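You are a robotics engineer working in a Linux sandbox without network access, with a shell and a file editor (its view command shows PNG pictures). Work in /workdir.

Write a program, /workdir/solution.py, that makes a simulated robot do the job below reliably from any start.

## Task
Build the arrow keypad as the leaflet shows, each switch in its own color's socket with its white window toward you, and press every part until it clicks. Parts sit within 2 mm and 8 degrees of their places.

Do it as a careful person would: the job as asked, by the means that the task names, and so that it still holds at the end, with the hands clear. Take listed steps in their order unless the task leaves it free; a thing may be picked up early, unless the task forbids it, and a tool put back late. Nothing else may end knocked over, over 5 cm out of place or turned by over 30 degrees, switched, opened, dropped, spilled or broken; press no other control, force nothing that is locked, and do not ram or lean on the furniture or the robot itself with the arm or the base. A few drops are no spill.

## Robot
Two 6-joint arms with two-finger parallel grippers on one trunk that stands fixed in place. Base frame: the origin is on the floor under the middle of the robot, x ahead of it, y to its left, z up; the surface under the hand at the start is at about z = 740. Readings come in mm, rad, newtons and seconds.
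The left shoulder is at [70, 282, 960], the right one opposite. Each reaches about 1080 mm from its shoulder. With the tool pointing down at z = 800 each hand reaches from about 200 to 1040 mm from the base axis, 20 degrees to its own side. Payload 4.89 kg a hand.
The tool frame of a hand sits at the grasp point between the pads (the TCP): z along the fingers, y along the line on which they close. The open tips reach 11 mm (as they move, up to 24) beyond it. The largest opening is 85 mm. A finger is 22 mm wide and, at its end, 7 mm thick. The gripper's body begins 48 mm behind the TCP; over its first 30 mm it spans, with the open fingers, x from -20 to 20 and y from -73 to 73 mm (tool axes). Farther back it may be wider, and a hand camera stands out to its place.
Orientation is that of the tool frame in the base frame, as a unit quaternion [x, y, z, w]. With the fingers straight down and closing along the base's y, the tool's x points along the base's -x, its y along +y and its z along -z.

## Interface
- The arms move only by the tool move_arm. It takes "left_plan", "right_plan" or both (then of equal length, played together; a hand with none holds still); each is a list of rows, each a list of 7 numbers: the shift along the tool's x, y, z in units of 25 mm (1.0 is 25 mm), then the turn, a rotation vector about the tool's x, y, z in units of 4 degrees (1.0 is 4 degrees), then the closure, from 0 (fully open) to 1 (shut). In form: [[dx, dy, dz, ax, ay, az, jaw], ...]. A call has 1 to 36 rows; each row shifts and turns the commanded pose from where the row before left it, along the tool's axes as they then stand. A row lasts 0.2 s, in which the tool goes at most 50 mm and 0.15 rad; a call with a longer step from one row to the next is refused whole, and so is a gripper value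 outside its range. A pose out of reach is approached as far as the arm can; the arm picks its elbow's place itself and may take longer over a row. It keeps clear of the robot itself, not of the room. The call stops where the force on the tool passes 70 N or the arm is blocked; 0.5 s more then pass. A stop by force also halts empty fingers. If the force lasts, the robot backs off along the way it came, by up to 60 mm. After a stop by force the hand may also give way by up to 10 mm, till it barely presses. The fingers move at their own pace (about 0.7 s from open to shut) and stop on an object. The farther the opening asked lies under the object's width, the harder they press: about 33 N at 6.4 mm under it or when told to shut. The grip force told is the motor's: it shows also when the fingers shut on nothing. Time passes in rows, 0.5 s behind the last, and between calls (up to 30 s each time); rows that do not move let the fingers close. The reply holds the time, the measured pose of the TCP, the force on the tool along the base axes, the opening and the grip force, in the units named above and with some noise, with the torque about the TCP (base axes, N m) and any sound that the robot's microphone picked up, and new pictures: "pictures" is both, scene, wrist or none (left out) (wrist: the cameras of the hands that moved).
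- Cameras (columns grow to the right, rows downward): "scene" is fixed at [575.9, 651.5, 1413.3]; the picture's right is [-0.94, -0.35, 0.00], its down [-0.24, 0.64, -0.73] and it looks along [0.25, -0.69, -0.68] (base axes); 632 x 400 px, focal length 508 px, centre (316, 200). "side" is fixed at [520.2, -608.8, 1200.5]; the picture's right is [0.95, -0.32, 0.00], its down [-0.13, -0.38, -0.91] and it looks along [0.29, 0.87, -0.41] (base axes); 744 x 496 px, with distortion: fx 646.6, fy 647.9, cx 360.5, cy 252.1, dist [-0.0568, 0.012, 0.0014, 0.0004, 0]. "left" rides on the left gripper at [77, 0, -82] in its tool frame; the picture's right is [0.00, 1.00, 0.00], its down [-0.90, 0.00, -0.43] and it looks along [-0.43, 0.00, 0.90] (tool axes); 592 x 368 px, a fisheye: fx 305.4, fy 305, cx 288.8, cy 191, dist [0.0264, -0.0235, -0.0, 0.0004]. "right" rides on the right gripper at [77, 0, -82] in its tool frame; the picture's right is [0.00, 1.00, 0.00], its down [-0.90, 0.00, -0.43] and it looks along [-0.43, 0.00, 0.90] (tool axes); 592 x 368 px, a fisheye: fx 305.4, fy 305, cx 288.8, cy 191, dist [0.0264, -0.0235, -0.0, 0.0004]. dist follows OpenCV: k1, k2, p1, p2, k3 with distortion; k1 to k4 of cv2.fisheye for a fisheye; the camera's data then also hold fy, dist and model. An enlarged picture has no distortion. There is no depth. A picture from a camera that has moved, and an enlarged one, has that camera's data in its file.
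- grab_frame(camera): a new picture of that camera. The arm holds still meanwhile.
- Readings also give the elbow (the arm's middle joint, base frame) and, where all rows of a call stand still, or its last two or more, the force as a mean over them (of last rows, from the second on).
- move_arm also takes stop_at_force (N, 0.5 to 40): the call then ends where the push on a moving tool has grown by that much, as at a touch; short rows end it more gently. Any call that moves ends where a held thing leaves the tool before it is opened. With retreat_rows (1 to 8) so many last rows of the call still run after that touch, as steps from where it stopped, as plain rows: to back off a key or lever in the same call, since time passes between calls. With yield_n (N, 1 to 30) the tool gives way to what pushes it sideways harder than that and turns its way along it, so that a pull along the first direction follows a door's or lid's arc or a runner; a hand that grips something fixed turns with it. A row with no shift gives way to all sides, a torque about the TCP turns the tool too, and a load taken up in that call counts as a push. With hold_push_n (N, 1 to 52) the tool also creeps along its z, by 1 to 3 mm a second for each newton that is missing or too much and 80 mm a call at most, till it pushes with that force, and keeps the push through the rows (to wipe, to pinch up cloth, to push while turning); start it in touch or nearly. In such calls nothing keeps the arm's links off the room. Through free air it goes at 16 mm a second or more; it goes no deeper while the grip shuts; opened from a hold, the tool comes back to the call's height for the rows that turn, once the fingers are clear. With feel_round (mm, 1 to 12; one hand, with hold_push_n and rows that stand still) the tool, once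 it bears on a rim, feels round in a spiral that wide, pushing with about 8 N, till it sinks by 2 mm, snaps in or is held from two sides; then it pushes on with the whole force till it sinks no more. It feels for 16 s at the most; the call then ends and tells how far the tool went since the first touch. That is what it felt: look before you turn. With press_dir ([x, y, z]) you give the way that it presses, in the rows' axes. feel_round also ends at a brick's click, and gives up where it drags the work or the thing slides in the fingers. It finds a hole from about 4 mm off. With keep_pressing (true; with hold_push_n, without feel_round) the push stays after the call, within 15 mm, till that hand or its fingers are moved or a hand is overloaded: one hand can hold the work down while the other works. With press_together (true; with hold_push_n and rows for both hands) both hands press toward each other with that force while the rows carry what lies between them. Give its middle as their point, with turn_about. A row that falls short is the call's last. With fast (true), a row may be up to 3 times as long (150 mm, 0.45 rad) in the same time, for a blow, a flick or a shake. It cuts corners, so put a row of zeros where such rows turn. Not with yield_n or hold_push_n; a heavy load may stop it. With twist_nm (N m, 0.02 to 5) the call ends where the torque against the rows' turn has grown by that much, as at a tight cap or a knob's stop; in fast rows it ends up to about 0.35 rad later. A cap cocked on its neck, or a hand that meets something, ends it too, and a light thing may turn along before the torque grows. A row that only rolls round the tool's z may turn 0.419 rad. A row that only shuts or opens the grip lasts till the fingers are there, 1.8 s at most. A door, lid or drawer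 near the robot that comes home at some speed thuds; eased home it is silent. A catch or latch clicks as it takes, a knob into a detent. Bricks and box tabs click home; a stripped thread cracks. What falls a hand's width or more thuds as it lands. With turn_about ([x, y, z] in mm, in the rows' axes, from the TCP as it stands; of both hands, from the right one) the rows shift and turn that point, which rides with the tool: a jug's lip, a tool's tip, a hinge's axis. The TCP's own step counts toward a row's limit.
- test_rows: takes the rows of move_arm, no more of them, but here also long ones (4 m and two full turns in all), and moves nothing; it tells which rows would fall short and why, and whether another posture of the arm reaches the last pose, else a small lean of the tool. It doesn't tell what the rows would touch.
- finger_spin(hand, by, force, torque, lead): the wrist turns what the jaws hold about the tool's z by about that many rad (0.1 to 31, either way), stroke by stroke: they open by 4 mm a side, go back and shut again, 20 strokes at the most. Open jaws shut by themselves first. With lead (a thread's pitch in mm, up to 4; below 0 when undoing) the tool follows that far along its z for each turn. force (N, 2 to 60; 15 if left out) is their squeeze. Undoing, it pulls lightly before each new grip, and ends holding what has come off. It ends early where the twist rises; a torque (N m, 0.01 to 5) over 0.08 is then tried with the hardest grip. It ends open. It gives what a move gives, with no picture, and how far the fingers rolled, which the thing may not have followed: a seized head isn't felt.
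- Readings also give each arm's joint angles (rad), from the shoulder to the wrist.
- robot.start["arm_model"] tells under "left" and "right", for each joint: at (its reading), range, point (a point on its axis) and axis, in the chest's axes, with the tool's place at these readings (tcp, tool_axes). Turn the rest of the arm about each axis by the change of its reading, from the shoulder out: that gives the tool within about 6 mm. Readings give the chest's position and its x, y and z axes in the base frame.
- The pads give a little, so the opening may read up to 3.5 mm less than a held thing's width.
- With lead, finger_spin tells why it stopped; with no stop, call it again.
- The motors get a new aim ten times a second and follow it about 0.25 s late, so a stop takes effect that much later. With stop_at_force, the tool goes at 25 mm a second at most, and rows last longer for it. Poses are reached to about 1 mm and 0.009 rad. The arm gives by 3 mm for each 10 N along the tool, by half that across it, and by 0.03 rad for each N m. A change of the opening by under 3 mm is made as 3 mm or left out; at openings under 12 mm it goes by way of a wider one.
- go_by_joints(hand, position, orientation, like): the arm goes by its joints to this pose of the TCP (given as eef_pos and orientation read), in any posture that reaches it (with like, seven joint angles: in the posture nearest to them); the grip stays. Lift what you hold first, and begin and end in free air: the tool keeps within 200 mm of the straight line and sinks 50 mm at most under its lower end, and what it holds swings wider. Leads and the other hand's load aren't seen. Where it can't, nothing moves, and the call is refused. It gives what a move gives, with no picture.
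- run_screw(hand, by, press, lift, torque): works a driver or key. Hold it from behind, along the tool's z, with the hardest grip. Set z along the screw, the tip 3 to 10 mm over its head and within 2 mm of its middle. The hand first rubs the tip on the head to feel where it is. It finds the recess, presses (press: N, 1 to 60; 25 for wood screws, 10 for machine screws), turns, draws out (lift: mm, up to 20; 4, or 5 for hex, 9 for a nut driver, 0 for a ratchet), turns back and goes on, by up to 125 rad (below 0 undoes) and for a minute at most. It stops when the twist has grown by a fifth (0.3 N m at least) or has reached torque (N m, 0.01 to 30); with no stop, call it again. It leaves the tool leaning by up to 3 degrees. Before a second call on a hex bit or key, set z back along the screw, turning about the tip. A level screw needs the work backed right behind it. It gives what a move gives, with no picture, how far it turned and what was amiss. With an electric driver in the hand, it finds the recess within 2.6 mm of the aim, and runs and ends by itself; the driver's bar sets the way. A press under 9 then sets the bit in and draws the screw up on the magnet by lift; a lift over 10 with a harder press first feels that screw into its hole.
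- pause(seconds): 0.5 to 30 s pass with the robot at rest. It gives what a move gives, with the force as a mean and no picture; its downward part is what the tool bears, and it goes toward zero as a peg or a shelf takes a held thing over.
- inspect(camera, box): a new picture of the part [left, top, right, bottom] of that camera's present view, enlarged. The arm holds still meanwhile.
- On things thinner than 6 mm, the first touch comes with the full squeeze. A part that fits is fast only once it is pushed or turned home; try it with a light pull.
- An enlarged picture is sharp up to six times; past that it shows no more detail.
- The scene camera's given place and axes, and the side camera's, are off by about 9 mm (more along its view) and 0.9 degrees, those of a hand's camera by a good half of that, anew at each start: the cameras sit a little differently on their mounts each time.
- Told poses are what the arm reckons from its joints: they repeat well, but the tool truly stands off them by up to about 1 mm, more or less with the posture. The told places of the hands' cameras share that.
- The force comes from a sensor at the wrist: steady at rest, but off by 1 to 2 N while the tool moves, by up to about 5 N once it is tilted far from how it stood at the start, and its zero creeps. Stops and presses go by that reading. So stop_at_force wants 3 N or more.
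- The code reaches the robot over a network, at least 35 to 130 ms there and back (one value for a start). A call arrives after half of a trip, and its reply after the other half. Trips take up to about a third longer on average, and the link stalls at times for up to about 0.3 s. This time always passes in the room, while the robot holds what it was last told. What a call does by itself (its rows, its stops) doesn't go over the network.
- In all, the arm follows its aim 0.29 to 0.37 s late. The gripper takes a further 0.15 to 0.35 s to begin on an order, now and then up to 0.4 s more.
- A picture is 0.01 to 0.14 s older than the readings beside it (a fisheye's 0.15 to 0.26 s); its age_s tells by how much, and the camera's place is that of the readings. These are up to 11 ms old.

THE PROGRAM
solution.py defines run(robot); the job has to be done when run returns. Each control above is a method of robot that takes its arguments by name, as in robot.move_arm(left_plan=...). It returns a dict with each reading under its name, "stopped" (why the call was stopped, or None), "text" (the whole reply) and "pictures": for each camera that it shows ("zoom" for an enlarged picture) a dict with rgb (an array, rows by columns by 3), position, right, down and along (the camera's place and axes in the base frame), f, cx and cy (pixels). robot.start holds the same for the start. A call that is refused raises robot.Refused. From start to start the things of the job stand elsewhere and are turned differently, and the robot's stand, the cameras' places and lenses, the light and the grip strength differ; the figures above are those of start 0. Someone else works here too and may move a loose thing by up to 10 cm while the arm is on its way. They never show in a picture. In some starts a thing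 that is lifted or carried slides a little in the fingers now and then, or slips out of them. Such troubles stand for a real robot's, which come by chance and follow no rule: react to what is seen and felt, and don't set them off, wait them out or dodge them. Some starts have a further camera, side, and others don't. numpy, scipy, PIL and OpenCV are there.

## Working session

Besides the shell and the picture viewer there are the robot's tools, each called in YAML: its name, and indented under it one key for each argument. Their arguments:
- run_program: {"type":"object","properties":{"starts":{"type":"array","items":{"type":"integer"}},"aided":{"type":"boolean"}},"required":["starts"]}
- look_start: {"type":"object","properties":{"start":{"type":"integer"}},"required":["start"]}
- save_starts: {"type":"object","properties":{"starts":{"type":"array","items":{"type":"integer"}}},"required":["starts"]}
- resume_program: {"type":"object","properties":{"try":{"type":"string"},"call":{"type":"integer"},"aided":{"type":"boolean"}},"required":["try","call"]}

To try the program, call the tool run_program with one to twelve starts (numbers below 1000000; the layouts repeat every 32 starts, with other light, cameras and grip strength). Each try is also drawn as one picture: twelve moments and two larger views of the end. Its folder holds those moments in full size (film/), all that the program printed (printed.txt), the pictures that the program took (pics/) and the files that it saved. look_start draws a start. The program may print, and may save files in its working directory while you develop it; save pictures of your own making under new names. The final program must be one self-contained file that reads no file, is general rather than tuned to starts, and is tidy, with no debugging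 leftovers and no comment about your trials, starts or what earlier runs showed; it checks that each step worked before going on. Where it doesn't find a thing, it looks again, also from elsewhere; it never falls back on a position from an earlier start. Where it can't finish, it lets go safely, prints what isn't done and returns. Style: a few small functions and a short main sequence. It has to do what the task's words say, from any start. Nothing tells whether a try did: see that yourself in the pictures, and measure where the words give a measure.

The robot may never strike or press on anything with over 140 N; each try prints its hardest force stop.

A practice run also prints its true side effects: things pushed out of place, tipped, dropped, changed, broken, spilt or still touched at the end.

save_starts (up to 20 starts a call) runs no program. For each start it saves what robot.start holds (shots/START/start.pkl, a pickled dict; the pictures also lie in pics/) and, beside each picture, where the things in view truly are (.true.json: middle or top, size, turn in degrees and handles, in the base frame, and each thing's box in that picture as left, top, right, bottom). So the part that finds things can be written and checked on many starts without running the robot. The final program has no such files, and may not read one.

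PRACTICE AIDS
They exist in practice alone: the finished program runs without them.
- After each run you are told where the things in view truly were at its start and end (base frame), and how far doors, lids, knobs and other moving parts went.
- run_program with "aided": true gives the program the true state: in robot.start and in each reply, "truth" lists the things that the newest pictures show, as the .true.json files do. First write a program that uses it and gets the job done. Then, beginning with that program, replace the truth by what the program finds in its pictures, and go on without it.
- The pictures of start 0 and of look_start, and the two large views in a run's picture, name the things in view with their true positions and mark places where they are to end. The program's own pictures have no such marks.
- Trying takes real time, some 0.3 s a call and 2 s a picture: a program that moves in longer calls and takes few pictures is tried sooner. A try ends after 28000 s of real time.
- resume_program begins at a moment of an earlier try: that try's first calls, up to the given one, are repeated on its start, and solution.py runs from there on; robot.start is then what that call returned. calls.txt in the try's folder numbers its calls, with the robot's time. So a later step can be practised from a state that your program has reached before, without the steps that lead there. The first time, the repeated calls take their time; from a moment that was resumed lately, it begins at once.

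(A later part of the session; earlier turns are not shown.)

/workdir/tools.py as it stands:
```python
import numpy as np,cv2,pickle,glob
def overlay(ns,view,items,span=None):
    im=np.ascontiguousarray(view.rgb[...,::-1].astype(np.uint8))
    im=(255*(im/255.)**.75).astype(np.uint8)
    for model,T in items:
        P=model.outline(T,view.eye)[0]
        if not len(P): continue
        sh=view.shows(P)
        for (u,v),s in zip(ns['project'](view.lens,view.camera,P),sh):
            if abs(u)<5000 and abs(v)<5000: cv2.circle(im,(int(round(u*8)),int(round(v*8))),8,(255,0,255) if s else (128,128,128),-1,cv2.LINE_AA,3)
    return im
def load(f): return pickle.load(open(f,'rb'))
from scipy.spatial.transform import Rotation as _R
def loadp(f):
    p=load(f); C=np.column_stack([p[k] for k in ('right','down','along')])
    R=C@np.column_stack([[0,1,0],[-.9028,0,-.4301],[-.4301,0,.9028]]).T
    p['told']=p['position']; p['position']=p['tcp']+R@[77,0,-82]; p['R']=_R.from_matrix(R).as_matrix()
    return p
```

```bash
cd /workdir; cat src/c_vision.py src/d_hand.py
```

```text
# ---------------------------------------------------------------- pictures

LOOKS_LIKE = {"black": "rough bore blue green purple red", "yellow": "orange", "red": "orange", "blue": "purple"}


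def colour_masks(rgb):
    """A soft 0..1 picture for each colour of the kit."""
    smooth = cv2.GaussianBlur(rgb, (0, 0), 0.8) + 8
    r, b = np.log(smooth[..., 0] / smooth[..., 1]), np.log(smooth[..., 2] / smooth[..., 1])
    dark = np.log(np.interp(r, (-0.3, -0.12, 0.2, 0.4), (42, 84, 84, 68)) / smooth.max(2)).astype(np.float32)

    def all_of(*margins):
        return np.clip(0.5 + 4 * np.minimum.reduce(margins), 0, 1)

    return {"red": all_of(r - 0.62, b + 0.5 + 0.3 * (r - 1)),
            "yellow": all_of(-0.8 - b, 0.5 - r, r + 0.1),
            "orange": all_of(r - 0.35, 0.85 - r, -0.65 - b),
            "green": all_of(-0.2 - r, -0.36 - b),
            "blue": all_of(b - 0.17, 0.12 - r),
            "purple": all_of(b - 0.15, r - 0.12),
            "teal": all_of(-0.18 - r, b + 0.3, 0.15 - b),
            "white": all_of(-0.5 * dark - 0.05, r + 0.12, 0.24 - r, b + 0.25, 0.12 - b),
            "black": all_of(0.5 * dark, 0.55 - r, b + 0.58, 0.25 - b, 0.75 + r + b)}


class View:
    """A picture with its camera's corrected pose and the things known to block it."""

    def __init__(self, picture, tool, mount, blockers=()):
        self.lens, self.tool, self.camera = picture, tool, tool @ CAMERA @ mount
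        self.rgb = picture["rgb"].astype(np.float32)
        self.masks = colour_masks(self.rgb)
        self.tones = np.log(cv2.GaussianBlur(self.rgb, (0, 0), 0.8) + 25)
        self.blockers = list(blockers)

    @property
    def eye(self):
        return self.camera[:3, 3]

    def read(self, image, points):
        """The image's values where the points (rows x columns x 3) show."""
        uv = project(self.lens, self.camera, points).astype(np.float32)
        return cv2.remap(image, uv, None, cv2.INTER_LINEAR)

    def shows(self, points, but=None):
        """Which points lie inside the picture and unblocked."""
        uv = project(self.lens, self.camera, points)
        seen = ((uv > 4) & (uv < np.array(self.rgb.shape[1::-1]) - 5)).all(-1)
        distance = np.linalg.norm(points - self.eye, axis=-1)
        for model, T in self.blockers:
            if model is not but:
                seen[seen] = model.cast(T, self.eye, points[seen])[1] > distance[seen]
        return seen

    def explained(self, points, colours, things, within):
        """Which points show within some mm of a piece of the known things that has one of the colours."""
        colours = {*colours, *(alias for colour in colours for alias in LOOKS_LIKE.get(colour, "").split())}
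        around = (points + within * np.array([0 * X, X, -X, Y, -Y])[:, None]).reshape(-1, 3)
        hit = np.zeros(len(around), bool)
        for model, T in things:
            hit |= np.isin(model.colours, list(colours))[model.cast(T, self.eye, around)[0]]
        return hit.reshape(5, -1).any(0)

    def screen(self, centre, radius, count):
        """A square grid of points around centre that faces the camera."""
        across = unit(np.cross(self.camera[:3, 1], centre - self.eye))
        down = unit(np.cross(centre - self.eye, across))
        steps = np.linspace(-radius, radius, count)
        return centre + steps[:, None, None] * down + steps[None, :, None] * across


def told_camera(picture):
    T = shift(*picture["position"])
    T[:3, :3] = Rotation.from_matrix(np.column_stack([picture[k] for k in ("right", "down", "along")])).as_matrix()
    return T


def project(lens, camera, points):
    local = apply(inv(camera), points)
    if lens.get("model") == "fisheye":
        radius = np.hypot(local[..., 0], local[..., 1]) + 1e-9
        angle = np.arctan2(radius, local[..., 2])
        scale = angle * np.polyval([*lens["dist"][::-1], 1], angle ** 2) / radius
    else:
        scale = 1 / np.maximum(local[..., 2], 1)
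    return local[..., :2] * scale[..., None] * (lens["f"], lens.get("fy", lens["f"])) + (lens["cx"], lens["cy"])


# ---------------------------------------------------------------- fitting models to pictures

def falls(profiles):
    """By how much each profile falls at each of its inner samples."""
    total = np.cumsum(profiles, axis=1)
    return (2 * total[:, 5:-5] - total[:, :-10] - total[:, 10:]) / 5


def trace(view, model, T, span):
    """Seeks the model's edges within span mm: points, normals, offsets found (mm), weights, which are borders."""
    points, normals, inner, outer = model.outline(T, view.eye)
    keep = view.shows(points - 0.3 * normals, model) & view.shows(points + 0.4 * normals, model)
    points, normals, inner, outer = points[keep], normals[keep], inner[keep], outer[keep]
    if not len(points):
        return points, normals, np.zeros(0), np.zeros(0), np.zeros(0, bool)
    pixel = np.linalg.norm(points - view.eye, axis=1) / view.lens["f"]
    steps = np.maximum(span, 6 * pixel)[:, None] * np.linspace(-1.25, 1.25, 41)
    lines = points[:, None] + steps[..., None] * normals[:, None]
    border, profile = inner != outer, np.zeros(steps.shape)
    for sign, side in ((-1, outer), (1, inner)):
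        for colour in set(side[border]) & set(view.masks):
            use = border & (side == colour)
            profile[use] += sign * view.read(view.masks[colour], lines[use])
    contrast = np.linalg.norm(falls(view.read(view.tones, lines)), axis=2)
    strength = 0.5 * np.tanh(1.5 * falls(profile)) + 0.7 * contrast / (contrast + 0.2)
    best = (strength * np.exp(-0.5 * np.linspace(-0.9, 0.9, 31) ** 2)).argmax(1)
    rows = np.arange(len(points))
    offsets = (steps[rows, best + 5] + steps[rows, best + 6]) / 2
    for _ in range(2 if span < 1 else 0):
        steps = offsets[:, None] + pixel[:, None] * np.linspace(-4, 4, 17)
        colours = view.read(view.rgb, points[:, None] + steps[..., None] * normals[:, None])
        colours -= colours[:, -2:].mean(1, keepdims=True)
        change = colours[:, :2].mean(1, keepdims=True)
        inside = np.clip((colours * change).sum(2) / ((change ** 2).sum(2) + 1e-6), 0, 1)
        offsets += (inside.sum(1) / 2 - 4.25) * pixel
    return points, normals, offsets, np.clip(2 * strength[rows, best] - 0.35, 0, 1), border


def refine(views, model, T, spans=(3, 2, 1.2, 0.7, 0.5), trust=(30, 60), calibrate=False):
    """Fits the model's pose to the views; returns it with the share of its borders that were found.

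    trust: how far off T may be (mm, degrees). calibrate: the views' common camera mount is fitted as well.
    """
    start, shifts, found = T, np.zeros((len(views), 3)), 0.0
    mount = np.repeat([10, 0.03], 3) * (1 if calibrate else 1e-5)
    slack = np.full(shifts.size, 0.3 if len(views) > 1 else 1e-3)
    prior = np.r_[np.broadcast_to(trust[0], 3), np.radians(np.broadcast_to(trust[1], 3)), mount, slack] ** -2.0
    for span in spans:
        traced = []
        for i, view in enumerate(views):
            points, normals, *rest = trace(view, model, shift(*shifts[i]) @ T, span)
            row = np.zeros((len(points), len(prior)))
            row[:, :3] = row[:, 12 + 3 * i:15 + 3 * i] = normals
            row[:, 3:6] = np.cross(points - T[:3, 3], normals)
            row[:, 6:9] = -normals @ view.camera[:3, :3]
            row[:, 9:12] = -np.cross(points - view.eye, normals) @ view.camera[:3, :3]
            traced.append((row, *rest))
        rows, offsets, weights, border = map(np.concatenate, zip(*traced))
        step, home = np.zeros(len(prior)), np.r_[gap(T, start), np.zeros(6), -shifts.ravel()]
        for scale in span * np.array([1, 0.5, 0.3, 0.2]):
            weight = weights / (1 + ((offsets - rows @ step) / scale) ** 2) ** 2 / (0.6 * span) ** 2
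            step = np.linalg.solve(rows.T @ (rows * weight[:, None]) + np.diag(prior),
                                   rows.T @ (weight * offsets) + prior * home)
        T, shifts = nudge(T, step[:6]), shifts + step[12:].reshape(-1, 3)
        for view in views if calibrate else ():
            view.camera = view.camera @ nudge(np.eye(4), step[6:12])
        hits = np.minimum(2 * weights, 1) * (abs(offsets - rows @ step) < 0.2 + 0.15 * span)
        found = hits[border].sum() / max(border.sum(), 20)
    return T, found


def best_of(fits):
    return max(fits, key=lambda fit: fit[1])


class Patch:
    """The blob of given colours that a view shows nearest to a place, on a coarse grid of points."""

    def __init__(self, view, colours, place, radius):
        self.view, self.colours = view, colours
        grid = view.screen(place, radius, 36)
        self.points = grid.reshape(-1, 3)
        self.seen = view.shows(self.points) & ~view.explained(self.points, colours, view.blockers, 0.5)
        self.mask = (sum(view.read(view.masks[colour], grid) for colour in colours).ravel() > 0.5) & self.seen
        count, labels = cv2.connectedComponents(self.mask.reshape(36, 36).astype(np.uint8))
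        nearness = np.exp(-2 * np.sum((self.points - place) ** 2, axis=1) / radius ** 2)
        self.blob = self.mask & (labels.ravel() == np.bincount(labels.ravel(), nearness * self.mask, count).argmax())

    def drawn(self, model, T):
        return np.isin(model.colours, self.colours)[model.cast(T, self.view.eye, self.points)[0]] & self.seen

    def overlap(self, model, T):
        drawn = self.drawn(model, T)
        return (drawn & self.mask).sum() / max((drawn | self.blob).sum(), 1)


def crossing(patches, masks, near):
    """The point nearest to the rays through the middles of the masks."""
    across, total = 0.002 * np.eye(3), 0.002 * near
    for patch, mask in zip(patches, masks):
        if mask.any():
            ray = unit(patch.points[mask].mean(0) - patch.view.eye)
            across, total = across + np.eye(3) - np.outer(ray, ray), total + patch.view.eye - ray * (ray @ patch.view.eye)
    return np.linalg.solve(across, total)


def attitudes(symmetry, upright):
    """Turns that cover all ways in which a thing can stand or lie, to within some 15 degrees."""
    leans = [np.eye(4)] if upright else [turn(Z, 137.5 * i) @ turn(Y, np.degrees(np.arccos(1 - (2 * i + 1) / 70)))
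                                         for i in range(70)]
    return [lean @ turn(Z, spin) for lean in leans for spin in np.arange(0, symmetry, 10 if upright else 22.5)]


def fit_part(views, part, place, upright):
    """The pose of a part that the views show near a place, and how well it fits them (0 to 1)."""
    model, reach = part.model, part.model.radius + 5
    for radius in (reach + 8, reach):
        patches = [Patch(view, part.colours, place, radius) for view in views]
        place = crossing(patches, [patch.blob for patch in patches], place)

    def overlap(T):
        return np.mean([patch.overlap(model, T) for patch in patches])

    def fitted(T, spans):
        T, found = refine(views, model, T, spans, (30, (0.05, 0.05, 60) if upright else 60))
        return T, (found + overlap(T)) / 2 - 0.05 * max(TABLE - 2 - apply(T, model.corners)[:, 2].min(), 0)

    if not any(patch.blob.any() for patch in patches):
        return shift(*place), 0.0
    guesses = [shift(*place) @ T @ shift(*-model.centre) for T in attitudes(part.symmetry, upright)]
    guesses = [shift(*place - crossing(patches, [p.drawn(model, T) for p in patches], place)) @ T for T in guesses]
    guesses = sorted(guesses, key=overlap)[-2 if upright else -10:]
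    if overlap(guesses[-1]) < 0.3:
        return shift(*place), 0.0
    fits = sorted((fitted(T, (reach / 7, 2, 1.2, 0.7)) for T in guesses), key=lambda fit: -fit[1])
    return best_of(fitted(T @ twin, (1.5, 1, 0.7, 0.5)) for T, _ in fits[:3] for twin in part.twins)


def recognise(views, parts, place):
    """Which of the parts the views show near a place, its pose, and how well that fits them."""
    fits = []
    for upright, part in itertools.product((True, False), {tuple(p.model.colours): p for p in parts}.values()):
        T, score = fit_part(views, part, place, upright)
        fits.append(((part, T), score + 0.03 * upright))
        if fits[-1][1] > 0.88:
            break
    return best_of(fits)


# ---------------------------------------------------------------- the table seen from above

CELL, LEAST_CELLS = 2.0, 9
PLAN = np.stack(np.meshgrid(np.arange(280, 1100, CELL), np.arange(-600, 600, CELL), [0.0], indexing="ij"), -1)[:, :, 0]


def plan(views, height):
    """The colour masks of the views laid on the plane at a height, the nearer camera counting for more."""
    points = PLAN + height * Z
    weights = [view.shows(points) * (np.linalg.norm(points - view.eye, axis=-1) / 400) ** -8 for view in views]
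    return {colour: (sum(weight * view.read(view.masks[colour], points) for view, weight in zip(views, weights))
                     / (sum(weights) + 1e-6)).astype(np.float32) for colour in views[0].masks}


def match(views, height, probes, yaws, blur, allowed=1.0):
    """The level pose at which the (colour, weight, x, y) probes find most of their colours."""
    if not views:
        return None, 0.0
    masks = {colour: cv2.GaussianBlur(mask, (0, 0), blur / CELL) for colour, mask in plan(views, height).items()}
    fits = []
    for yaw in yaws:
        score = 0
        for colour, weight, x, y in probes:
            rows, columns, _ = apply(turn(Z, yaw), (x, y, 0)) / CELL
            score += weight * cv2.warpAffine(masks[colour], np.array([[1, 0, -columns], [0, 1, -rows]]), PLAN.shape[1::-1])
        score = score * allowed / sum(max(probe[1], 0) for probe in probes)
        fits.append((shift(*PLAN.reshape(-1, 3)[score.argmax()] + height * Z) @ turn(Z, yaw), score.max()))
    return best_of(fits)


def blobs(views, colours, allowed):
    """(colour, view, points) of each patch of the colours that is as large as a part."""
    for view in views:
        masks = plan([view], MAT + 3)
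        for colour in colours:
            mask = ((masks[colour] > 0.5) & allowed).astype(np.uint8)
            mask = cv2.morphologyEx(mask, cv2.MORPH_OPEN, np.ones((5, 5) if colour == "black" else (2, 2)))
            count, labels, stats, _ = cv2.connectedComponentsWithStats(mask)
            for label in range(1, count):
                if stats[label, 4] >= LEAST_CELLS and stats[label, 2:4].max() * CELL < 90:
                    yield colour, view, PLAN[labels == label] + (MAT + 3) * Z
# ---------------------------------------------------------------- the arms

DOWN = turn(Y, 180)
CAMERA_LEAN = 25.47
CAMERA = shift(77, 0, -82) @ turn(Y, -CAMERA_LEAN) @ turn(Z, 90)
UPPER_ARM, FOREARM, SIDE_STEP, WRIST_LINK, TOOL_LENGTH = 425, 392, 134, 100, 242
PAD = [(side * (6.5 + 4.5 * np.cos(a)), 4.5 * np.sin(a) - 4.5) for side in (-1, 1) for a in np.radians([0, 30, 60, 90])]
FINGER = Model([("rough", np.array([(x, y, z) for x, z in PAD + [(-11, -37.5), (11, -37.5)] for y in (0, 7)])),
                ("rough", np.vstack([box(-7.1, 7.1, 5, 11, -40, -6.7), box(-7.1, 7.1, 5, 13.4, -40, -9.2)])),
                ("rough", box(-14, 14, 3, 30, -80, -36))], spacing=2.5)
FINGER_BALLS = np.array([(*point, 0.8) for point in FINGER.edges[:, :3] if point[2] > -26] + [(0, 15, -42, 21)])
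BODY_BALLS = np.array([(0, side * y, z, r) for side in (-1, 1) for y, z, r in ((38, -42, 25), (54, -70, 27), (20, -68, 28))]
                      + [(0, 0, -105, 45), (0, 0, -140, 47), (-40, 0, -100, 31), (82, 0, -102, 26), (52, 0, -112, 25),
                         (0, 0, -190, 52), (0, 0, -TOOL_LENGTH, 68)])


def tip_of(opening):
    """How far the fingertips reach beyond the TCP."""
    return 24.2 - (opening - 9) ** 2 / 430


def gripper_balls(opening):
    """Centres (tool frame) and radii of balls that enclose the fingers and the gripper, with a margin."""
    finger = FINGER_BALLS + (0, opening / 2, tip_of(opening), 0)
    balls = np.vstack([finger, finger * (1, -1, 1, 1), BODY_BALLS])
    return balls[:, :3], balls[:, 3]


class Hand:
    """One arm: its reach, its moves and its camera. load is the part that it holds, held that part's pose in it."""

    def __init__(self, robot, side):
        self.robot, self.side, self.reply = robot, side, robot.start
        self.shoulder = np.add(robot.start["chest position"], robot.start["arm_model"][side]["point"][0])
        self.aim, self.jaw, self.mount = self.pose, 0.0, np.eye(4)
        self.clicks = 0
        self.load = self.held = None

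    @property
    def pose(self):
        T = shift(*self.reply[self.side + "_eef_pos"])
        T[:3, :3] = Rotation.from_quat(self.reply[self.side + "_orientation"]).as_matrix()
        return T

    @property
    def opening(self):
        return self.reply[self.side + "_width"]

    @property
    def force(self):
        return np.array(self.reply[self.side + "_wrist_force"])

    def wrist(self, place, direction):
        """For a TCP place and tool direction: the wrist's frame at zero roll, and the arm plane's normal."""
        centre = place - TOOL_LENGTH * direction
        out = centre - self.shoulder
        side_step = SIDE_STEP * np.sign(self.shoulder[1])
        heading = np.arctan2(out[1], out[0]) + np.arcsin(np.clip(side_step / np.hypot(*out[:2]), -1, 1))
        normal = np.array([-np.sin(heading), np.cos(heading), 0])
        back = unit(np.cross(normal, direction))
        T = shift(*centre)
        T[:3, :3] = np.column_stack([back, np.cross(direction, back), direction])
        return T, normal

    def roll(self, T):
        """The last joint's angle in degrees."""
        return yaw_of(inv(self.wrist(T[:3, 3], T[:3, 2])[0]) @ T)

    def stretch(self, T):
        """The arm's length in use as a share of the whole; over 1 where a joint would near its end."""
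        wrist, normal = self.wrist(T[:3, 3], T[:3, 2])
        if abs(yaw_of(inv(wrist) @ T)) > 169 or abs(normal @ T[:3, 2]) > 0.86:
            return 2.0
        out = apply(wrist, WRIST_LINK * X) - self.shoulder
        length = np.linalg.norm(out - normal * (out @ normal))
        return length / (UPPER_ARM + FOREARM - 8) if length > 200 else 2.0

    def balls(self, T, opening):
        """Centres and radii of balls that enclose the gripper and the wrist at a tool pose."""
        centres, radii = gripper_balls(opening)
        wrist, normal = self.wrist(T[:3, 3], T[:3, 2])
        joint = apply(wrist, WRIST_LINK * X) + np.outer((-90, 0, 90), normal)
        return np.vstack([apply(T, centres), joint]), np.r_[radii, 70, 70, 70]

    def path(self, start, goal, step=45.0):
        """Poses, one a row, along a straight line, rolling the way that the last joint allows."""
        rolls = self.roll(start), self.roll(goal)
        turning = abs(rolls[1] - rolls[0]) + angle(start[:3, 2], goal[:3, 2])
        count = int(max(apart(start, goal)[0] / step, turning / 7)) + 1
        while True:
            poses = []
            for s in np.linspace(0, 1, count + 1):
                between = (1 - s) * start + s * goal
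                wrist = self.wrist(between[:3, 3], unit(between[:3, 2]))[0]
                poses.append(wrist @ shift(z=TOOL_LENGTH) @ turn(Z, (1 - s) * rolls[0] + s * rolls[1]))
            if max(apart(a, b)[1] for a, b in zip(poses, poses[1:])) < 8.3:
                return poses[1:]
            count += 1

    def play(self, poses, pressing=False, **options):
        """Runs the poses as rows. Returns whether all of them ran. pressing: the hand may be held back by a contact."""
        for first in range(0, len(poses), 36):
            chunk = [self.aim] + poses[first:first + 36]
            steps = [gap(np.eye(4), inv(a) @ b) for a, b in zip(chunk, chunk[1:])]
            rows = [[*(s[:3] / 25).tolist(), *(np.degrees(s[3:]) / 4).tolist(), self.jaw] for s in steps]
            self.reply = self.robot.move_arm(**{self.side + "_plan": rows}, **options)
            self.clicks += len(re.findall(r"heard:.*(?:snap|click)", self.reply["text"]))
            miss = apart(self.pose, chunk[-1])[0]
            if self.reply["stopped"] or miss > 20:
                self.aim = self.pose
                return False
            self.aim = nudge(chunk[-1], (not pressing) * np.clip(miss / 1.2, 0.3, 1) * gap(chunk[-1], self.pose))
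        return True

    def move(self, *goals, step=45.0, **options):
        poses = [self.aim]
        for goal in goals:
            poses += self.path(poses[-1], goal, step)
        return self.play(poses[1:] + poses[-1:] * 3, **options)

    def grip(self, opening):
        """Moves the fingers alone, and waits for them."""
        self.open_to(opening)
        self.play([self.aim] * 4)

    def open_to(self, opening):
        """Sets the opening that the next rows ask for, unless the hand holds a load."""
        if not self.load:
            self.jaw = float(np.clip(1 - opening / 85.2, 0, 1))

    def picture(self, point=None, radius=0):
        """The camera's whole picture, or an enlarged one of radius mm around point."""
        if point is None:
            picture = self.robot.grab_frame(camera=self.side)["pictures"][self.side]
        else:
            lens, camera = self.robot.start["pictures"][self.side], self.pose @ CAMERA @ self.mount
            size = np.array(lens["rgb"].shape[1::-1])
            half = np.clip(lens["f"] * radius / np.linalg.norm(point - camera[:3, 3]), 50, size[1] / 2)
            middle = np.clip(project(lens, camera, np.asarray(point, float)), half, size - half)
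            box = np.r_[middle - half, middle + half].round().astype(int).tolist()
            picture = self.robot.inspect(camera=self.side, box=box)["pictures"]["zoom"]
        tool = told_camera(picture) @ inv(CAMERA)
        tool[:3, 3] = self.pose[:3, 3]
        finger = shift(0, self.opening / 2, tip_of(self.opening))
        blockers = [(FINGER, tool @ turn(Z, a) @ finger) for a in (0, 180)]
        return View(picture, tool, self.mount, blockers + ([(self.load.model, tool @ self.held)] if self.load else []))
```

```bash
cd /workdir; cat src/e_parts.py src/f_bench.py
```

```text
# ---------------------------------------------------------------- the parts and how to hold them

class Part:
    """A thing of the kit.

    faces: (direction in degrees, width, length) of each pair of faces to grip, which span the heights in band;
    tips: the height of the fingertips in a straight grip; rests: tilts at which it may be set down, best first;
    seat: its place on the case; entry: how far above that it meets its socket; aim: the height at which the hand
    aims to push it in, the arm giving way like a spring; top: the height to press on.
    """

    def __init__(self, name, colours, model, symmetry, faces, band, tips, rests=(), seat=(0, 0, 0), entry=0, aim=0, top=0,
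                 middle=(0, 0)):
        self.name, self.colours, self.model, self.symmetry = name, colours.split(), model, symmetry
        self.faces, self.band, self.tips, self.middle, self.rests = faces, band, tips, middle, rests
        self.seat, self.entry, self.aim, self.top = shift(*seat), entry, aim, top
        self.round = symmetry == 1
        self.twins = ([np.eye(4), shift(z=top) @ turn(X, 180)] if self.round
                      else [turn(Z, a) for a in range(0, 360, symmetry)])
        self.needs, self.pose, self.done, self.tried = None, None, False, []

    @property
    def centre(self):
        return apply(self.pose, self.model.centre)

    def take(self, part):
        """Makes a mounted part a piece of this one."""
        T = inv(self.pose) @ part.pose
        self.model = Model(self.model.pieces + [(colour, apply(T, corners)) for colour, corners in part.model.pieces], 1.5)
        part.done = True

    def straight_grips(self):
        """Tool poses in the part's frame with the fingers along its axis, each with the width that they close on."""
        return [(shift(*self.middle, self.tips + tip_of(width)) @ turn(Z, direction + side) @ DOWN, width)
                for direction, width, _ in self.faces for side in (-90, 90)]

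    def slanted_grips(self):
        """Grips from all round the closing line, each with its width and with how well it covers the faces (0 to 1)."""
        for (direction, width, length), side, pitch in itertools.product(self.faces, (-90, 90), range(-180, 180, 6)):
            base = shift(*self.middle, np.mean(self.band)) @ turn(Z, direction + side) @ DOWN @ turn(Y, pitch)
            if (self.pose @ base)[2, 2] > -0.4:
                continue
            face = [(x, 0, z) for x in np.linspace(-length / 2, length / 2, 13) for z in np.linspace(*self.band, 5)]
            x, _, z = apply(turn(Y, -pitch), face - np.mean(self.band) * Z).T
            for across, deep in itertools.product((0, -3, 3, -6, 6, -9, 9, -13, 13), (-5, -3, -1, 1, 2.5, 4, 6)):
                inside = np.hypot(np.maximum(abs(x - across) - 6.5, 0), np.maximum(z - deep + 4.5, 0)) < 4
                cover = min(inside.mean() * max(length / 15, 1), 1)
                if cover > 0.25:
                    yield base @ shift(across, 0, deep - tip_of(width)), width, cover - 0.005 * abs(across)


def make_case():
    return Part("case", "white", Model(case_pieces(), 1.5), 360, [(0, 42.4, 15)], (2, 8.5), 1.8, middle=DISPLAY_AT)


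def make_parts():
    """The parts in the leaflet's order."""
    modules = [Part("display", "blue black orange", Model(display_pieces()), 180, [(90, 26, 44), (0, 44, 26)], (0, 1.5), -1.8,
                    (0, 15, 30, 60, 79), (*DISPLAY_AT, 10.8), 5.9, -4.5, 3.95),
               Part("controller", "purple black", Model(controller_pieces()), 180, [(0, 21, 51), (90, 51.6, 21)], (0, 1.5),
                    -1.5, (0, 15, 30, 79), (*CONTROLLER_AT, 10.8), 5.9, -4.5, 2.6)]
    switches = [Part(f"{colour} switch", colour, Model(switch_pieces(colour)), 90, [(0, 15.6, 15), (90, 15.6, 15)], (0, 2.5),
                     -1.2, (0, 75), (*place, 0), 8.3, 0.3, 10.3) for colour, place in SOCKETS.items()]
    keycaps = [Part(f"{colour} keycap", colour, Model(keycap_pieces(colour)), 90, [(0, 18, 16), (90, 18, 16)], (0, 4), 1.3,
                    (0, 12, 24, 105), (*place, 7), 3.3, -1, 12.1) for colour, place in SOCKETS.items()]
    knobs = [Part(f"{name} knob", "black", Model(knob_pieces()), 1, [(a, 20, 0) for a in range(0, 180, 30)], (2, 14), 4,
                  (0, 10, 90), (*place, 3), 10, 0.5, 15.8) for name, place in zip(("back", "front"), SHAFTS)]
    for keycap, switch in zip(keycaps, switches):
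        keycap.needs = switch
    return modules + switches + keycaps + knobs


# ---------------------------------------------------------------- the bench

class Unfinished(Exception):
    """A step can't be done."""


def solid(*pieces):
    return Model([("rough", corners) for corners in pieces], spacing=1000)


MAT_MODEL = Model([("teal", box(-120, 120, -220, 220, -0.1, 0)), ("rough", box(-121, 121, -221, 221, -12, -0.1))], 6)
SWITCH_RACK = solid(box(-63, -34, 98, 215, -1, 6))
NEIGHBOURS = solid(box(-125, 135, -700, -228, -10, 1), box(-90, 90, -330, -234, 0, 66), box(-80, 50, -600, -330, 0, 100),
                   box(-150, 75, 319, 800, -10, 1), box(103, 400, 222, 800, -10, 6), box(110, 400, 234, 800, 0, 85),
                   box(125, 400, 310, 800, 0, 380))
LEAFLET = solid(np.vstack([box(0, 200, -900, 222, -1, 10), box(180, 200, -900, 222, -1, 270)]))
TABLE_FRONT, GIVE = -400, 1.5


class Bench:
    """What is known of the table, and the moves that keep clear of it."""

    def __init__(self, robot):
        self.hands = [Hand(robot, side) for side in ("left", "right")]
        self.case, self.parts = make_case(), make_parts()
        self.mat = self.leaflet = self.busy = None

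    def fixtures(self):
        if self.mat is None:
            return []
        return [(MAT_MODEL, self.mat @ shift(z=-GIVE)), (SWITCH_RACK, self.mat), (NEIGHBOURS, self.mat),
                (LEAFLET, self.leaflet)]

    def loose(self, but=None):
        """The (model, pose) of the case and of the parts whose places are known."""
        return [(part.model, part.pose) for part in [self.case] + self.parts
                if part.pose is not None and not part.done and part is not but]

    def room(self, points, radii=0.0, but=None):
        """The least distance of the balls from all things."""
        radii = radii + np.zeros(len(points))
        least = (points[:, 2] - radii).min() - TABLE + GIVE
        for model, T in self.fixtures() + self.loose(but):
            near = np.linalg.norm(points - apply(T, model.centre), axis=1) - radii < model.radius + least
            if near.any():
                least = min(least, (model.distance(T, points[near]) - radii[near]).min())
        return least

    def fits(self, hand, poses, opening, but=None, margin=0.0):
        """Whether the hand reaches the poses without touching anything."""
        return (all(hand.stretch(T) < 1 for T in poses)
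                and all(self.room(*hand.balls(T, opening), but) > margin for T in poses))

    def free_spots(self, size, near, but):
        """Flat places in both hands' reach with room for a thing of this size (x, y), the best first."""
        points = PLAN[::3, ::3] + MAT * Z
        x, y, _ = np.moveaxis(apply(inv(self.mat), points), -1, 0)
        rim = np.maximum(abs(x) - 120, abs(y) - 220)
        clear = np.min([model.distance(T, points.reshape(-1, 3)).reshape(x.shape)
                        for model, T in self.fixtures()[1:] + self.loose(but)] + [x - TABLE_FRONT], axis=0)
        reach = np.max([np.linalg.norm(points - hand.shoulder, axis=-1) for hand in self.hands], axis=0)
        outline = np.ones(np.array(size, int) // 12 * 2 + 1)
        clear, flat = cv2.erode(clear, outline), cv2.erode(abs(rim), outline) > 8
        merit = (np.minimum(clear, 55) + 12 * (rim < 0) - 0.03 * np.linalg.norm(points - near, axis=-1)
                 - 0.3 * np.maximum(reach - 820, 0) - 0.3 * np.maximum(420 - points[..., 0], 0))
        merit[~flat | (clear < 8)] = -np.inf
        points[rim > 0, 2], spots = TABLE, []
        while len(spots) < 5 and np.isfinite(merit.max()):
            spots.append(points.reshape(-1, 3)[merit.argmax()])
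            merit[np.linalg.norm(points - spots[-1], axis=-1) < 50] = -np.inf
        return spots

    # moving about

    def nearest_hand(self, place):
        return min(self.hands, key=lambda hand: np.linalg.norm(hand.shoulder - place) - 60 * (hand is self.busy))

    def park(self, hand):
        self.lift_over(hand, shift(380, 560 * np.sign(hand.shoulder[1]), 1060) @ DOWN)

    def travel(self, hand, goal):
        """Takes the hand to a pose in free air, once the other is out of the way. Returns whether it got there."""
        if hand is not self.busy:
            self.park(self.hands[hand is self.hands[0]])
            self.busy = hand
        return self.lift_over(hand, goal)

    def lift_over(self, hand, goal):
        """Goes up, across and down, by the lowest way that is clear."""
        opening = max(hand.opening, 85.2 * (1 - hand.jaw))

        def room(T):
            load = self.room(apply(T @ hand.held, hand.load.model.edges[::8, :3])) if hand.load else np.inf
            return min(self.room(*hand.balls(T, opening)), load) if hand.stretch(T) < 1.02 else -100

        def raised(T, height, back):
            return shift(-back, 0, max(height - T[2, 3], 0)) @ T

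        enough, ways = min(room(hand.aim), room(goal), 12) - 1, []
        for height, back in itertools.product(MAT + np.array([80, 110, 150, 210, 290]), (0, 80)):
            stops = [hand.aim, raised(hand.aim, height, 0), raised(hand.aim, height, back), raised(goal, height, back),
                     raised(goal, height, 0), goal]
            poses = [T for a, b in zip(stops, stops[1:]) if max(apart(a, b)) > 0.01 for T in hand.path(a, b, 30)]
            ways.append((poses, min(map(room, poses), default=enough)))
            if ways[-1][1] >= enough:
                break
        poses, least = best_of(ways)
        return least > min(enough, 0) - 2 and hand.play(poses + [goal] * 3)

    # looking

    def view(self, hand, target, radius):
        view = hand.picture(target, radius)
        view.blockers += self.loose()
        return view

    def viewpoints(self, hand, target, lean, distance, but):
        """Tool poses from which the camera sees the target at about this lean, each with a cost."""
        for more, heading, further in itertools.product((0, 13, -13), range(0, 360, 30), (0, 50)):
            T = turn(Z, heading) @ turn(Y, CAMERA_LEAN - lean - more) @ DOWN
            sight = (T @ CAMERA)[:3, 2]
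            T = shift(*target - (distance + further) * sight - (T @ CAMERA)[:3, 3]) @ T
            if self.fits(hand, [T], 70, margin=12):
                hidden = self.room(target - np.outer(np.arange(10, 120, 5), sight), but=but) < 0
                yield T, 0.6 * abs(more) + 0.2 * further + 40 * hidden

    def look(self, hand, target, radius, leans=(35, 35), distance=165, but=None):
        """Enlarged views of the target from well separated directions, one for each lean from the vertical."""
        options, views = {lean: list(self.viewpoints(hand, target, lean, distance, but)) for lean in set(leans)}, []
        hand.open_to(70)
        for lean in leans:
            costs = [cost + 0.06 * abs(hand.roll(T) - hand.roll(hand.aim))
                     - 0.55 * min([90] + [apart(T, view.tool)[1] for view in views]) for T, cost in options[lean]]
            if any(self.travel(hand, options[lean][index][0]) for index in np.argsort(costs)[:3]):
                views.append(self.view(hand, target, radius))
        return views

    def touch(self, hand, spot):
        """The height at which the closed fingertips meet something near a spot, or None."""
        tools = [shift(*spot) @ turn(Z, heading) @ shift(z=tip_of(0)) @ DOWN for heading in range(0, 360, 45)]
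        tools = [T for T in tools if self.fits(hand, [shift(z=4) @ T, shift(z=30) @ T], 0)]
        hand.open_to(0)
        if not tools or not self.travel(hand, shift(z=15) @ min(tools, key=lambda T: apart(T, hand.aim)[1])):
            return None
        missed = hand.move(shift(z=-8) @ hand.aim, step=8, stop_at_force=4) and hand.move(
            shift(z=-14) @ hand.aim, step=1, stop_at_force=4)
        height = hand.pose[2, 3] - tip_of(0)
        hand.move(shift(z=25) @ hand.aim)
        return None if missed else height

    def overlook(self, places, heading):
        """Whole pictures from high above the places, or from as near to them as the hands get."""
        views = []
        for place in sorted(places, key=lambda place: self.nearest_hand((*place[:2], MAT)) is not self.busy):
            hand = self.nearest_hand((*place[:2], MAT))
            poses = [shift(place[0] - back, place[1], 1030) @ turn(Z, heading) @ DOWN for back in range(0, 300, 30)]
            pose = next((T for T in poses if self.fits(hand, [T], 85, margin=30)), None)
            hand.open_to(85.2)
            if pose is not None and self.travel(hand, pose):
                views.append(hand.picture())
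                views[-1].blockers += self.fixtures()[2:]
        return views

    def survey(self, attempt):
        """Pictures of the whole work area; each further attempt looks from other places."""
        heading, aside = ((0, 0), (40, -90), (-40, 90))[attempt % 3]
        if self.mat is None:
            self.find_fixtures(self.overlook([(490, 150 + aside), (490, -190 + aside)], heading))
        if self.mat is None:
            return []
        places = [(x, y + aside, 0) for x in (-250, -30) for y in (190, -120)]
        return self.overlook(apply(self.mat, places), heading)

    def find_fixtures(self, views):
        """Finds the mat and the foot of the leaflet, if the views show them."""
        rim = [(side * 120, y, side, 0) for side in (-1, 1) for y in range(-200, 201, 50)]
        rim += [(x, side * 220, 0, side) for side in (-1, 1) for x in range(-100, 101, 25)]
        probes = [("teal", sign, x - 3 * sign * u, y - 3 * sign * v) for x, y, u, v in rim for sign in (1, -1)]
        mat, score = match(views, MAT, probes, range(-6, 7, 2), 3)
        if score > 0.2:
            self.mat = refine(views, MAT_MODEL, mat, (8, 6, 4), ((10, 10, 0.01), (0.01, 0.01, 3)))[0]
            x, y, _ = np.moveaxis(apply(inv(self.mat), PLAN), -1, 0)
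            probes = [("white", sign, 4 * sign, y) for y in range(-180, 181, 20) for sign in (1, -1)]
            for view in views:
                view.blockers = view.blockers[:2]
            self.leaflet = match(views, TABLE, probes, range(-8, 9), 2, (x > 124) & (x < 230) & (abs(y) < 3))[0]

    def work_area(self):
        """The cells of the plan in which things of the kit may lie."""
        points = PLAN.reshape(-1, 3) + MAT * Z
        clear = [model.distance(T, points) > 0 for model, T in self.fixtures()[2:]]
        return np.all(clear + [apply(inv(self.mat), points)[:, 0] > TABLE_FRONT], axis=0).reshape(PLAN.shape[:2])

    def spot_case(self, views):
        """The case's rough pose in survey pictures, or None."""
        probes = [("white", 1, x, y) for x, y in ((-78, -20), (-78, 20), (-60, 40), (-60, -40), (-37, 38), (-37, 10),
                                                  (-37, -15), (-37, -40), (-10, 0), (36, -5), (40, 40), (40, 15), (70, 8),
                                                  (60, -38), (78, -25))]
        probes += [("white", -0.7, x, y) for x in (-70, -25, 25, 70) for y in (-60, 60)]
        probes += [("white", -0.7, x, y) for x in (-94, 94) for y in (-35, 0, 35)]
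        probes += [("white", -1, x, y) for x, y in [*SOCKETS.values(), (-69, 0), (-51, 15), (-69, -15), (-21, 31)]]
        T, score = match(views, MAT + 17, probes, range(0, 360, 5), 3, self.work_area())
        return T if score > 0.25 else None

    def measure_case(self, hand, guess, calibrate=False):
        """Fits the case to close views, and with calibrate the camera's mount too. Returns whether that worked."""
        case, spans = self.case, (12, 9, 7, 5, 4, 3, 2, 1.2, 0.9, 0.9)
        case.pose = guess
        views = self.look(hand, guess[:3, 3], 100, (8, 48, 48, 8) if calibrate else (30, 30), 200, case)
        for x, y in ((0, 0), (10, 0), (-10, 0), (0, 10), (0, -10)) if len(views) > 1 + calibrate else ():
            for view in views:
                view.camera = view.tool @ CAMERA @ hand.mount
            case.pose, found = refine(views, case.model, shift(x, y) @ guess, spans, calibrate=calibrate)
            if found > 0.6:
                spot = apply(case.pose, BARE_PLATE)
                felt = self.touch(hand, spot) if calibrate else None
                if felt is not None and abs(felt - spot[2]) < 5:
                    start = shift(z=felt - spot[2]) @ case.pose
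                    case.pose = refine(views, case.model, start, spans[4:], ((5, 5, 0.01), 2), True)[0]
                hand.mount = inv(views[0].tool @ CAMERA) @ views[0].camera
                return True
        return False

    def find_case(self, calibrate=False):
        """Looks for the case, and with calibrate measures on it how both cameras sit."""
        for attempt in range(4):
            views = self.survey(attempt)
            guess = self.spot_case(views) if views else None
            if guess is not None:
                first = self.nearest_hand(guess[:3, 3])
                others = [hand for hand in self.hands if calibrate and hand is not first]
                if self.measure_case(first, guess, calibrate) and all(
                        self.measure_case(hand, self.case.pose, True) for hand in others):
                    return
        raise Unfinished("the case was not found")

    def refind_case(self, hand):
        if self.case.pose is None or not self.measure_case(hand, self.case.pose):
            self.find_case()

    def identify(self, place, wanted):
        """Looks closely at a place and notes the pose of the one of the wanted parts that lies there, if any."""
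        radius, hand = max(part.model.radius for part in wanted) + 16, self.nearest_hand(place)
        for leans, enough in (((35, 35), 0.74), ((22, 40, 40, 40), 0.62)):
            views = self.look(hand, place, radius, leans)
            if not views:
                break
            (part, T), score = recognise(views, wanted, place)
            if score > enough:
                spin = np.degrees(np.arctan2(-T[2, 0], T[2, 1])) if tilt_of(T) > 3 else -yaw_of(T)
                part.pose = T @ turn(Z, spin * part.round)
                return True
            if score < 0.4:
                break
        return False

    def find_parts(self, attempt=0):
        """Surveys the table: forgets the parts that have gone and identifies those that are new."""
        views, looked = self.survey(attempt), []
        self.find_fixtures(views)
        parts = [part for part in self.parts if not part.done and all(part is not hand.load for hand in self.hands)]
        found = list(blobs(views, {part.colours[0] for part in parts}, self.work_area() | (attempt > 1)))
        for part in parts:
            if part.pose is not None and not any(
                    view.explained(points, part.colours[:1], [(part.model, part.pose)], 2).sum() >= LEAST_CELLS
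                    for colour, view, points in found if colour == part.colours[0]):
                part.pose = None
        found.sort(key=lambda blob: (blob[0] == "black", np.linalg.norm(blob[2][0] - blob[1].eye)))
        for colour, view, points in found:
            wanted = [part for part in parts if part.pose is None and colour == part.colours[0]]
            points = points[~view.explained(points, [colour], self.loose(), 4)]
            if wanted and len(points) >= LEAST_CELLS:
                place = points.mean(0)
                if all(its != colour or np.linalg.norm(place - other) > 15 for its, other in looked):
                    looked.append((colour, place))
                    self.identify(place, wanted)

    def locate(self, part):
        """Finds a part anew: where it was last, else anywhere."""
        place, part.pose = None if part.pose is None else part.centre, None
        if place is None or not self.identify(place, [part]):
            for attempt in range(3):
                self.find_parts(attempt)
                if part.pose is not None:
                    return
            raise Unfinished("it was not found")
```

```bash
cd /workdir; cat dev.py trace.py ed.py lg.sh mont.py; ls runs | tail -20; df -h . | tail -1
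```

```text
import glob as _g
for _f in sorted(_g.glob('/workdir/src/[a-y]_*.py')): exec(compile(open(_f).read(),_f,'exec'))
import sys; sys.path.insert(0,'/workdir')
from tools import overlay,load
from mont import mont
import pickle,glob,time
def ps(T):
    if T is None: return 'None'
    g=gap(np.eye(4),T); return '[%.1f %.1f %.1f|%.1f %.1f %.1f]'%(*g[:3],*np.degrees(g[3:]))
# development only: logs what the program does into log.txt and keeps its views
import sys,time,pickle,traceback,functools,os
_t0=time.time(); _log=open('log.txt','w'); _n=[0]; _depth=[0]; _B=[None]
def LOG(*a): print('%4d'%(time.time()-_t0),' '*_depth[0]+' '.join(str(x) for x in a),file=_log,flush=True)
def _caller(skip=('play','move','grip','w','_caller','<genexpr>','<listcomp>','best_of','lift_over')):
    f=sys._getframe(2)
    while f.f_code.co_name in skip: f=f.f_back
    return f.f_code.co_name
def _keep(tag,views,items,extra=None):
    _n[0]+=1; name='k%03d_%s'%(_n[0],tag.replace(' ','_'))
    cv2.imwrite(name+'.jpg',mont([cv2.resize(overlay(globals(),v,items),(480,480*v.rgb.shape[0]//v.rgb.shape[1])) for v in views],len(views)))
    D=[]
    for v in views:
        l=dict(v.lens); l['rgb']=cv2.imencode('.png',l['rgb'])[1]
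        D.append((l,v.tool,v.camera,[(m.pieces,T) for m,T in v.blockers]))
    pickle.dump((D,[(m.pieces,T) for m,T in items],extra),open(name+'.pkl','wb')); return name[:4]
def _wrap(owner,name,after=None,before=None):
    f=owner[name] if isinstance(owner,dict) else getattr(owner,name)
    def w(*a,**k):
        if before: LOG(name,before(*a,**k)); _depth[0]+=1
        try: r=f(*a,**k)
        finally:
            if before: _depth[0]-=1
        if after:
            s=after(r,*a,**k)
            if s is not None: LOG(name,'->',s)
        return r
    owner.__setitem__(name,w) if isinstance(owner,dict) else setattr(owner,name,w)
_G=globals()
def _play(r,h,poses,**k):
    c=_caller(); R=h.reply; heard=[l for l in R['text'].split('\n') if 'heard' in l]
    if c in('travel','park') and r and not heard: return None
    if c in('let_go','pick','press','insert','set_down','touch','push_in') and r and not heard and list(k.values()) in([],[6],[8],[4]): return None
    b=_B[0]; ex=''
    if h.load and b.case.pose is not None and c=='push_in': ex='rel '+ps(inv(b.case.pose@h.load.seat)@h.pose@h.held)
    elif c=='press': ex='tip %s'%apply(inv(b.case.pose),apply(h.pose,(0,0,tip_of(0)))).round(1)
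    else: ex='at %s miss %.1f'%(h.pose[:3,3].round(),apart(h.pose,poses[-1])[0])
    return '%s %s %s w%.1f F%s %s %s %s'%(c,h.side[0],list(k.values()),h.opening,np.round(R[h.side+'_wrist_force']).astype(int),ex,('STOP:'+re.sub(r'stopped in row|\(.*?hand\)','',R['stopped'])[:24]) if R['stopped'] else '',' '.join(heard)[:60])
_wrap(Hand,'play',_play)
def _ref(r,views,model,T,*a,**k):
    c=_caller()
    if c in('fitted','find_fixtures') or (c=='sight_load' and a[1]!=(1,2)): return None
    d=gap(T,r[0]); return '%s found %.2f d[%.1f %.1f %.1f|%.1f %.1f %.1f] %s'%(c,r[1],*d[:3],*np.degrees(d[3:]),_keep(c,views,[(model,r[0])],T))
_wrap(_G,'refine',_ref)
def _rec(r,views,parts,place):
    (p,T),s=r; return '%s %.2f at %s tilt %.0f yaw %.0f of %d %s'%(p.name,s,apply(T,p.model.centre).round(),tilt_of(T),yaw_of(T),len(parts),_keep('rec '+p.name,views,[(p.model,T)],(place,[q.name for q in parts])))
_wrap(_G,'recognise',_rec)
_wrap(Bench,'__init__',lambda r,b,robot:_B.__setitem__(0,b))
_wrap(Bench,'survey',lambda r,b,a:'%d views %s'%(len(r),_keep('survey',r,[],(b.mat,b.leaflet,b.case.pose)) if r else ''))
_wrap(Bench,'spot_case',lambda r,b,v:ps(r))
_wrap(Bench,'lift_over',lambda r,b,h,g:None if r else 'FAILED %s %s'%(h.side,ps(g)))
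_wrap(Bench,'measure_case',lambda r,b,h,*a:'%s %s %s mount %s'%(r,h.side,ps(b.case.pose),ps(h.mount)))
_wrap(Bench,'find_parts',lambda r,b,*a:'mat %s leaflet %s missing %s'%(ps(b.mat),ps(inv(b.mat)@b.leaflet),[p.name for p in b.parts if p.pose is None and not p.done]),lambda b,*a:a)
_wrap(Bench,'locate',None,lambda b,p:p.name)
_wrap(Bench,'touch',lambda r,b,h,s:'%s expected %.2f'%(r,s[2]))
class Watchdog(Exception): pass
def _dog(*a,**k):
    if time.time()-_t0>LIMIT: raise Watchdog('time')
_wrap(Hand,'picture',_dog)
_wrap(_G,'mount',None,lambda b,p:'==== '+p.name)
_wrap(_G,'pick',lambda r,b,p,h,*a:'w%.1f'%h.opening+('' if r else ' FAILED'),lambda b,p,h,g,w,s:'%s %s w%.0f slack %d lean %.0f roll %.0f'%(p.name,h.side,w,s,angle((p.pose@g)[:3,2],-Z),h.roll(p.pose@g)))
_wrap(_G,'insert',lambda r,*a:None if r else 'FAILED')
_wrap(_G,'set_down',lambda r,*a:None if r else 'FAILED',lambda b,h,pl,w:'%s tilt %.0f lean %.0f'%(pl[:3,3].round(),tilt_of(pl),angle((pl@inv(h.held))[:3,2],-Z)))
_wrap(_G,'moving_grip',lambda r,b,p:p.name+(' none' if r is None else ' ok'))
_wrap(_G,'still_holds',lambda r,h,w:None if r else 'LOST w%.1f'%h.opening)
_held=[None]
_wrap(_G,'height_in_socket',lambda r,b,p:None if r is None else '%.2f'%r)
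def _sl(f):
    def w(h,v):
        a=h.held; r=f(h,v); d=ps(inv(shift(z=18))@h.held@inv(a)@shift(z=18))
        if max(apart(a,h.held))>1.5 or not r: LOG('held change',d,r)
        return r
    return w
sight_load=_sl(sight_load)
import hashlib,glob
def _key(robot): return hashlib.md5(np.round(np.r_[robot.start['left_eef_pos'],robot.start['right_eef_pos']],-1).tobytes()+np.round(robot.start['pictures']['scene']['position'],0).tobytes()).hexdigest()[:10]
_fc,_fp=Bench.find_case,Bench.find_parts
def _find_case(b,calibrate=False):
    if calibrate:
        b.key=_key(b.hands[0].robot); b.first=True; found=sorted(glob.glob('/workdir/runs/*/state_%s.pkl'%b.key))
        if CACHE and found:
            S=pickle.load(open(found[-1],'rb')); b.mat,b.leaflet,b.case.pose=S['mat'],S['leaflet'],S['case']; b.first='cached'
            for h,m in zip(b.hands,S['mounts']): h.mount=m
            for p,T in zip(b.parts,S['parts']): p.pose=T
            return
    _fc(b,calibrate)
def _find_parts(b,*a):
    first,b.first=b.first,False
    if first!='cached': _fp(b,*a)
    if first is True:
        pickle.dump(dict(mat=b.mat,leaflet=b.leaflet,case=b.case.pose,mounts=[h.mount for h in b.hands],parts=[p.pose for p in b.parts]),open('state_%s.pkl'%b.key,'wb'))
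Bench.find_case,Bench.find_parts=_find_case,_find_parts
_mount=mount
def mount(b,p):
    if ONLY is None or any(w in p.name for w in ONLY): _mount(b,p)
_run=run
def run(robot):
    try: _run(robot)
    except Watchdog: LOG('WATCHDOG'); print('watchdog')
    except Exception: LOG(traceback.format_exc()); print(traceback.format_exc()[-300:])
    LOG('END sim time',max(h.reply['time'] for h in _B[0].hands),'not done',[p.name for p in _B[0].parts if not p.done])
def sub(f,a,b):
    f='/workdir/'+(f if '.' in f else __import__('glob').glob('/workdir/src/'+f+'_*.py')[0][9:])
    s=open(f).read(); assert s.count(a)==1,(f,s.count(a),a); open(f,'w').write(s.replace(a,b))
def between(f,a,b,new):
    f='/workdir/'+(f if '.' in f else __import__('glob').glob('/workdir/src/'+f+'_*.py')[0][9:])
    s=open(f).read(); i=s.index(a); j=s.index(b,i+1) if b else len(s); open(f,'w').write(s[:i]+new+s[j:])
#!/bin/bash
# condensed log: drops routine lines
grep -v "survey ->\|spot_case\|touch\|find_parts (\|refine -> measure_case" $1/log.txt | awk '!/refine ->/ || $6<0.6' | awk '!/recognise ->/ || !/tilt [0-2] / || !/ (0\.[89]|1\.0)[0-9] at/' | sed 's/the force on the t[a-z]*/force/; s/play -> //; s/refine -> //; s/height_in_socket/H/' | cut -c1-${2:-135}
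import sys,cv2,numpy as np
def mont(files,cols,size=None,rot=False,label=False):
    ims=[cv2.imread(f) if isinstance(f,str) else f for f in files]
    if rot: ims=[np.ascontiguousarray(i[::-1,::-1]) for i in ims]
    if size: ims=[cv2.resize(i,(size,int(i.shape[0]*size/i.shape[1])),interpolation=cv2.INTER_AREA if size<i.shape[1] else cv2.INTER_CUBIC) for i in ims]
    h=max(i.shape[0] for i in ims); w=max(i.shape[1] for i in ims)
    out=np.zeros((h*((len(ims)+cols-1)//cols),w*cols,3),np.uint8)
    for k,i in enumerate(ims):
        i=i.copy()
        if label and isinstance(files[k],str): cv2.putText(i,files[k].split('/')[-1][:-4],(3,14),0,.5,(255,0,255),1)
        out[k//cols*h:k//cols*h+i.shape[0],k%cols*w:k%cols*w+i.shape[1]]=i
    return out
if __name__=='__main__':
    out,cols,size,fl=sys.argv[1:5]
    cv2.imwrite(out,mont(sys.argv[5:],int(cols),int(size),'r' in fl,'l' in fl))
009_start5
010_start0
010_start11
010_start17
010_start28
011_start28
012_start28
013_start1
013_start12
013_start20
013_start22
013_start3
013_start8
014_start24
015_start24
015_start28
016_start1
016_start12
016_start28
016_start3
/dev/vda        252G  3.1G   79G   4% /
```

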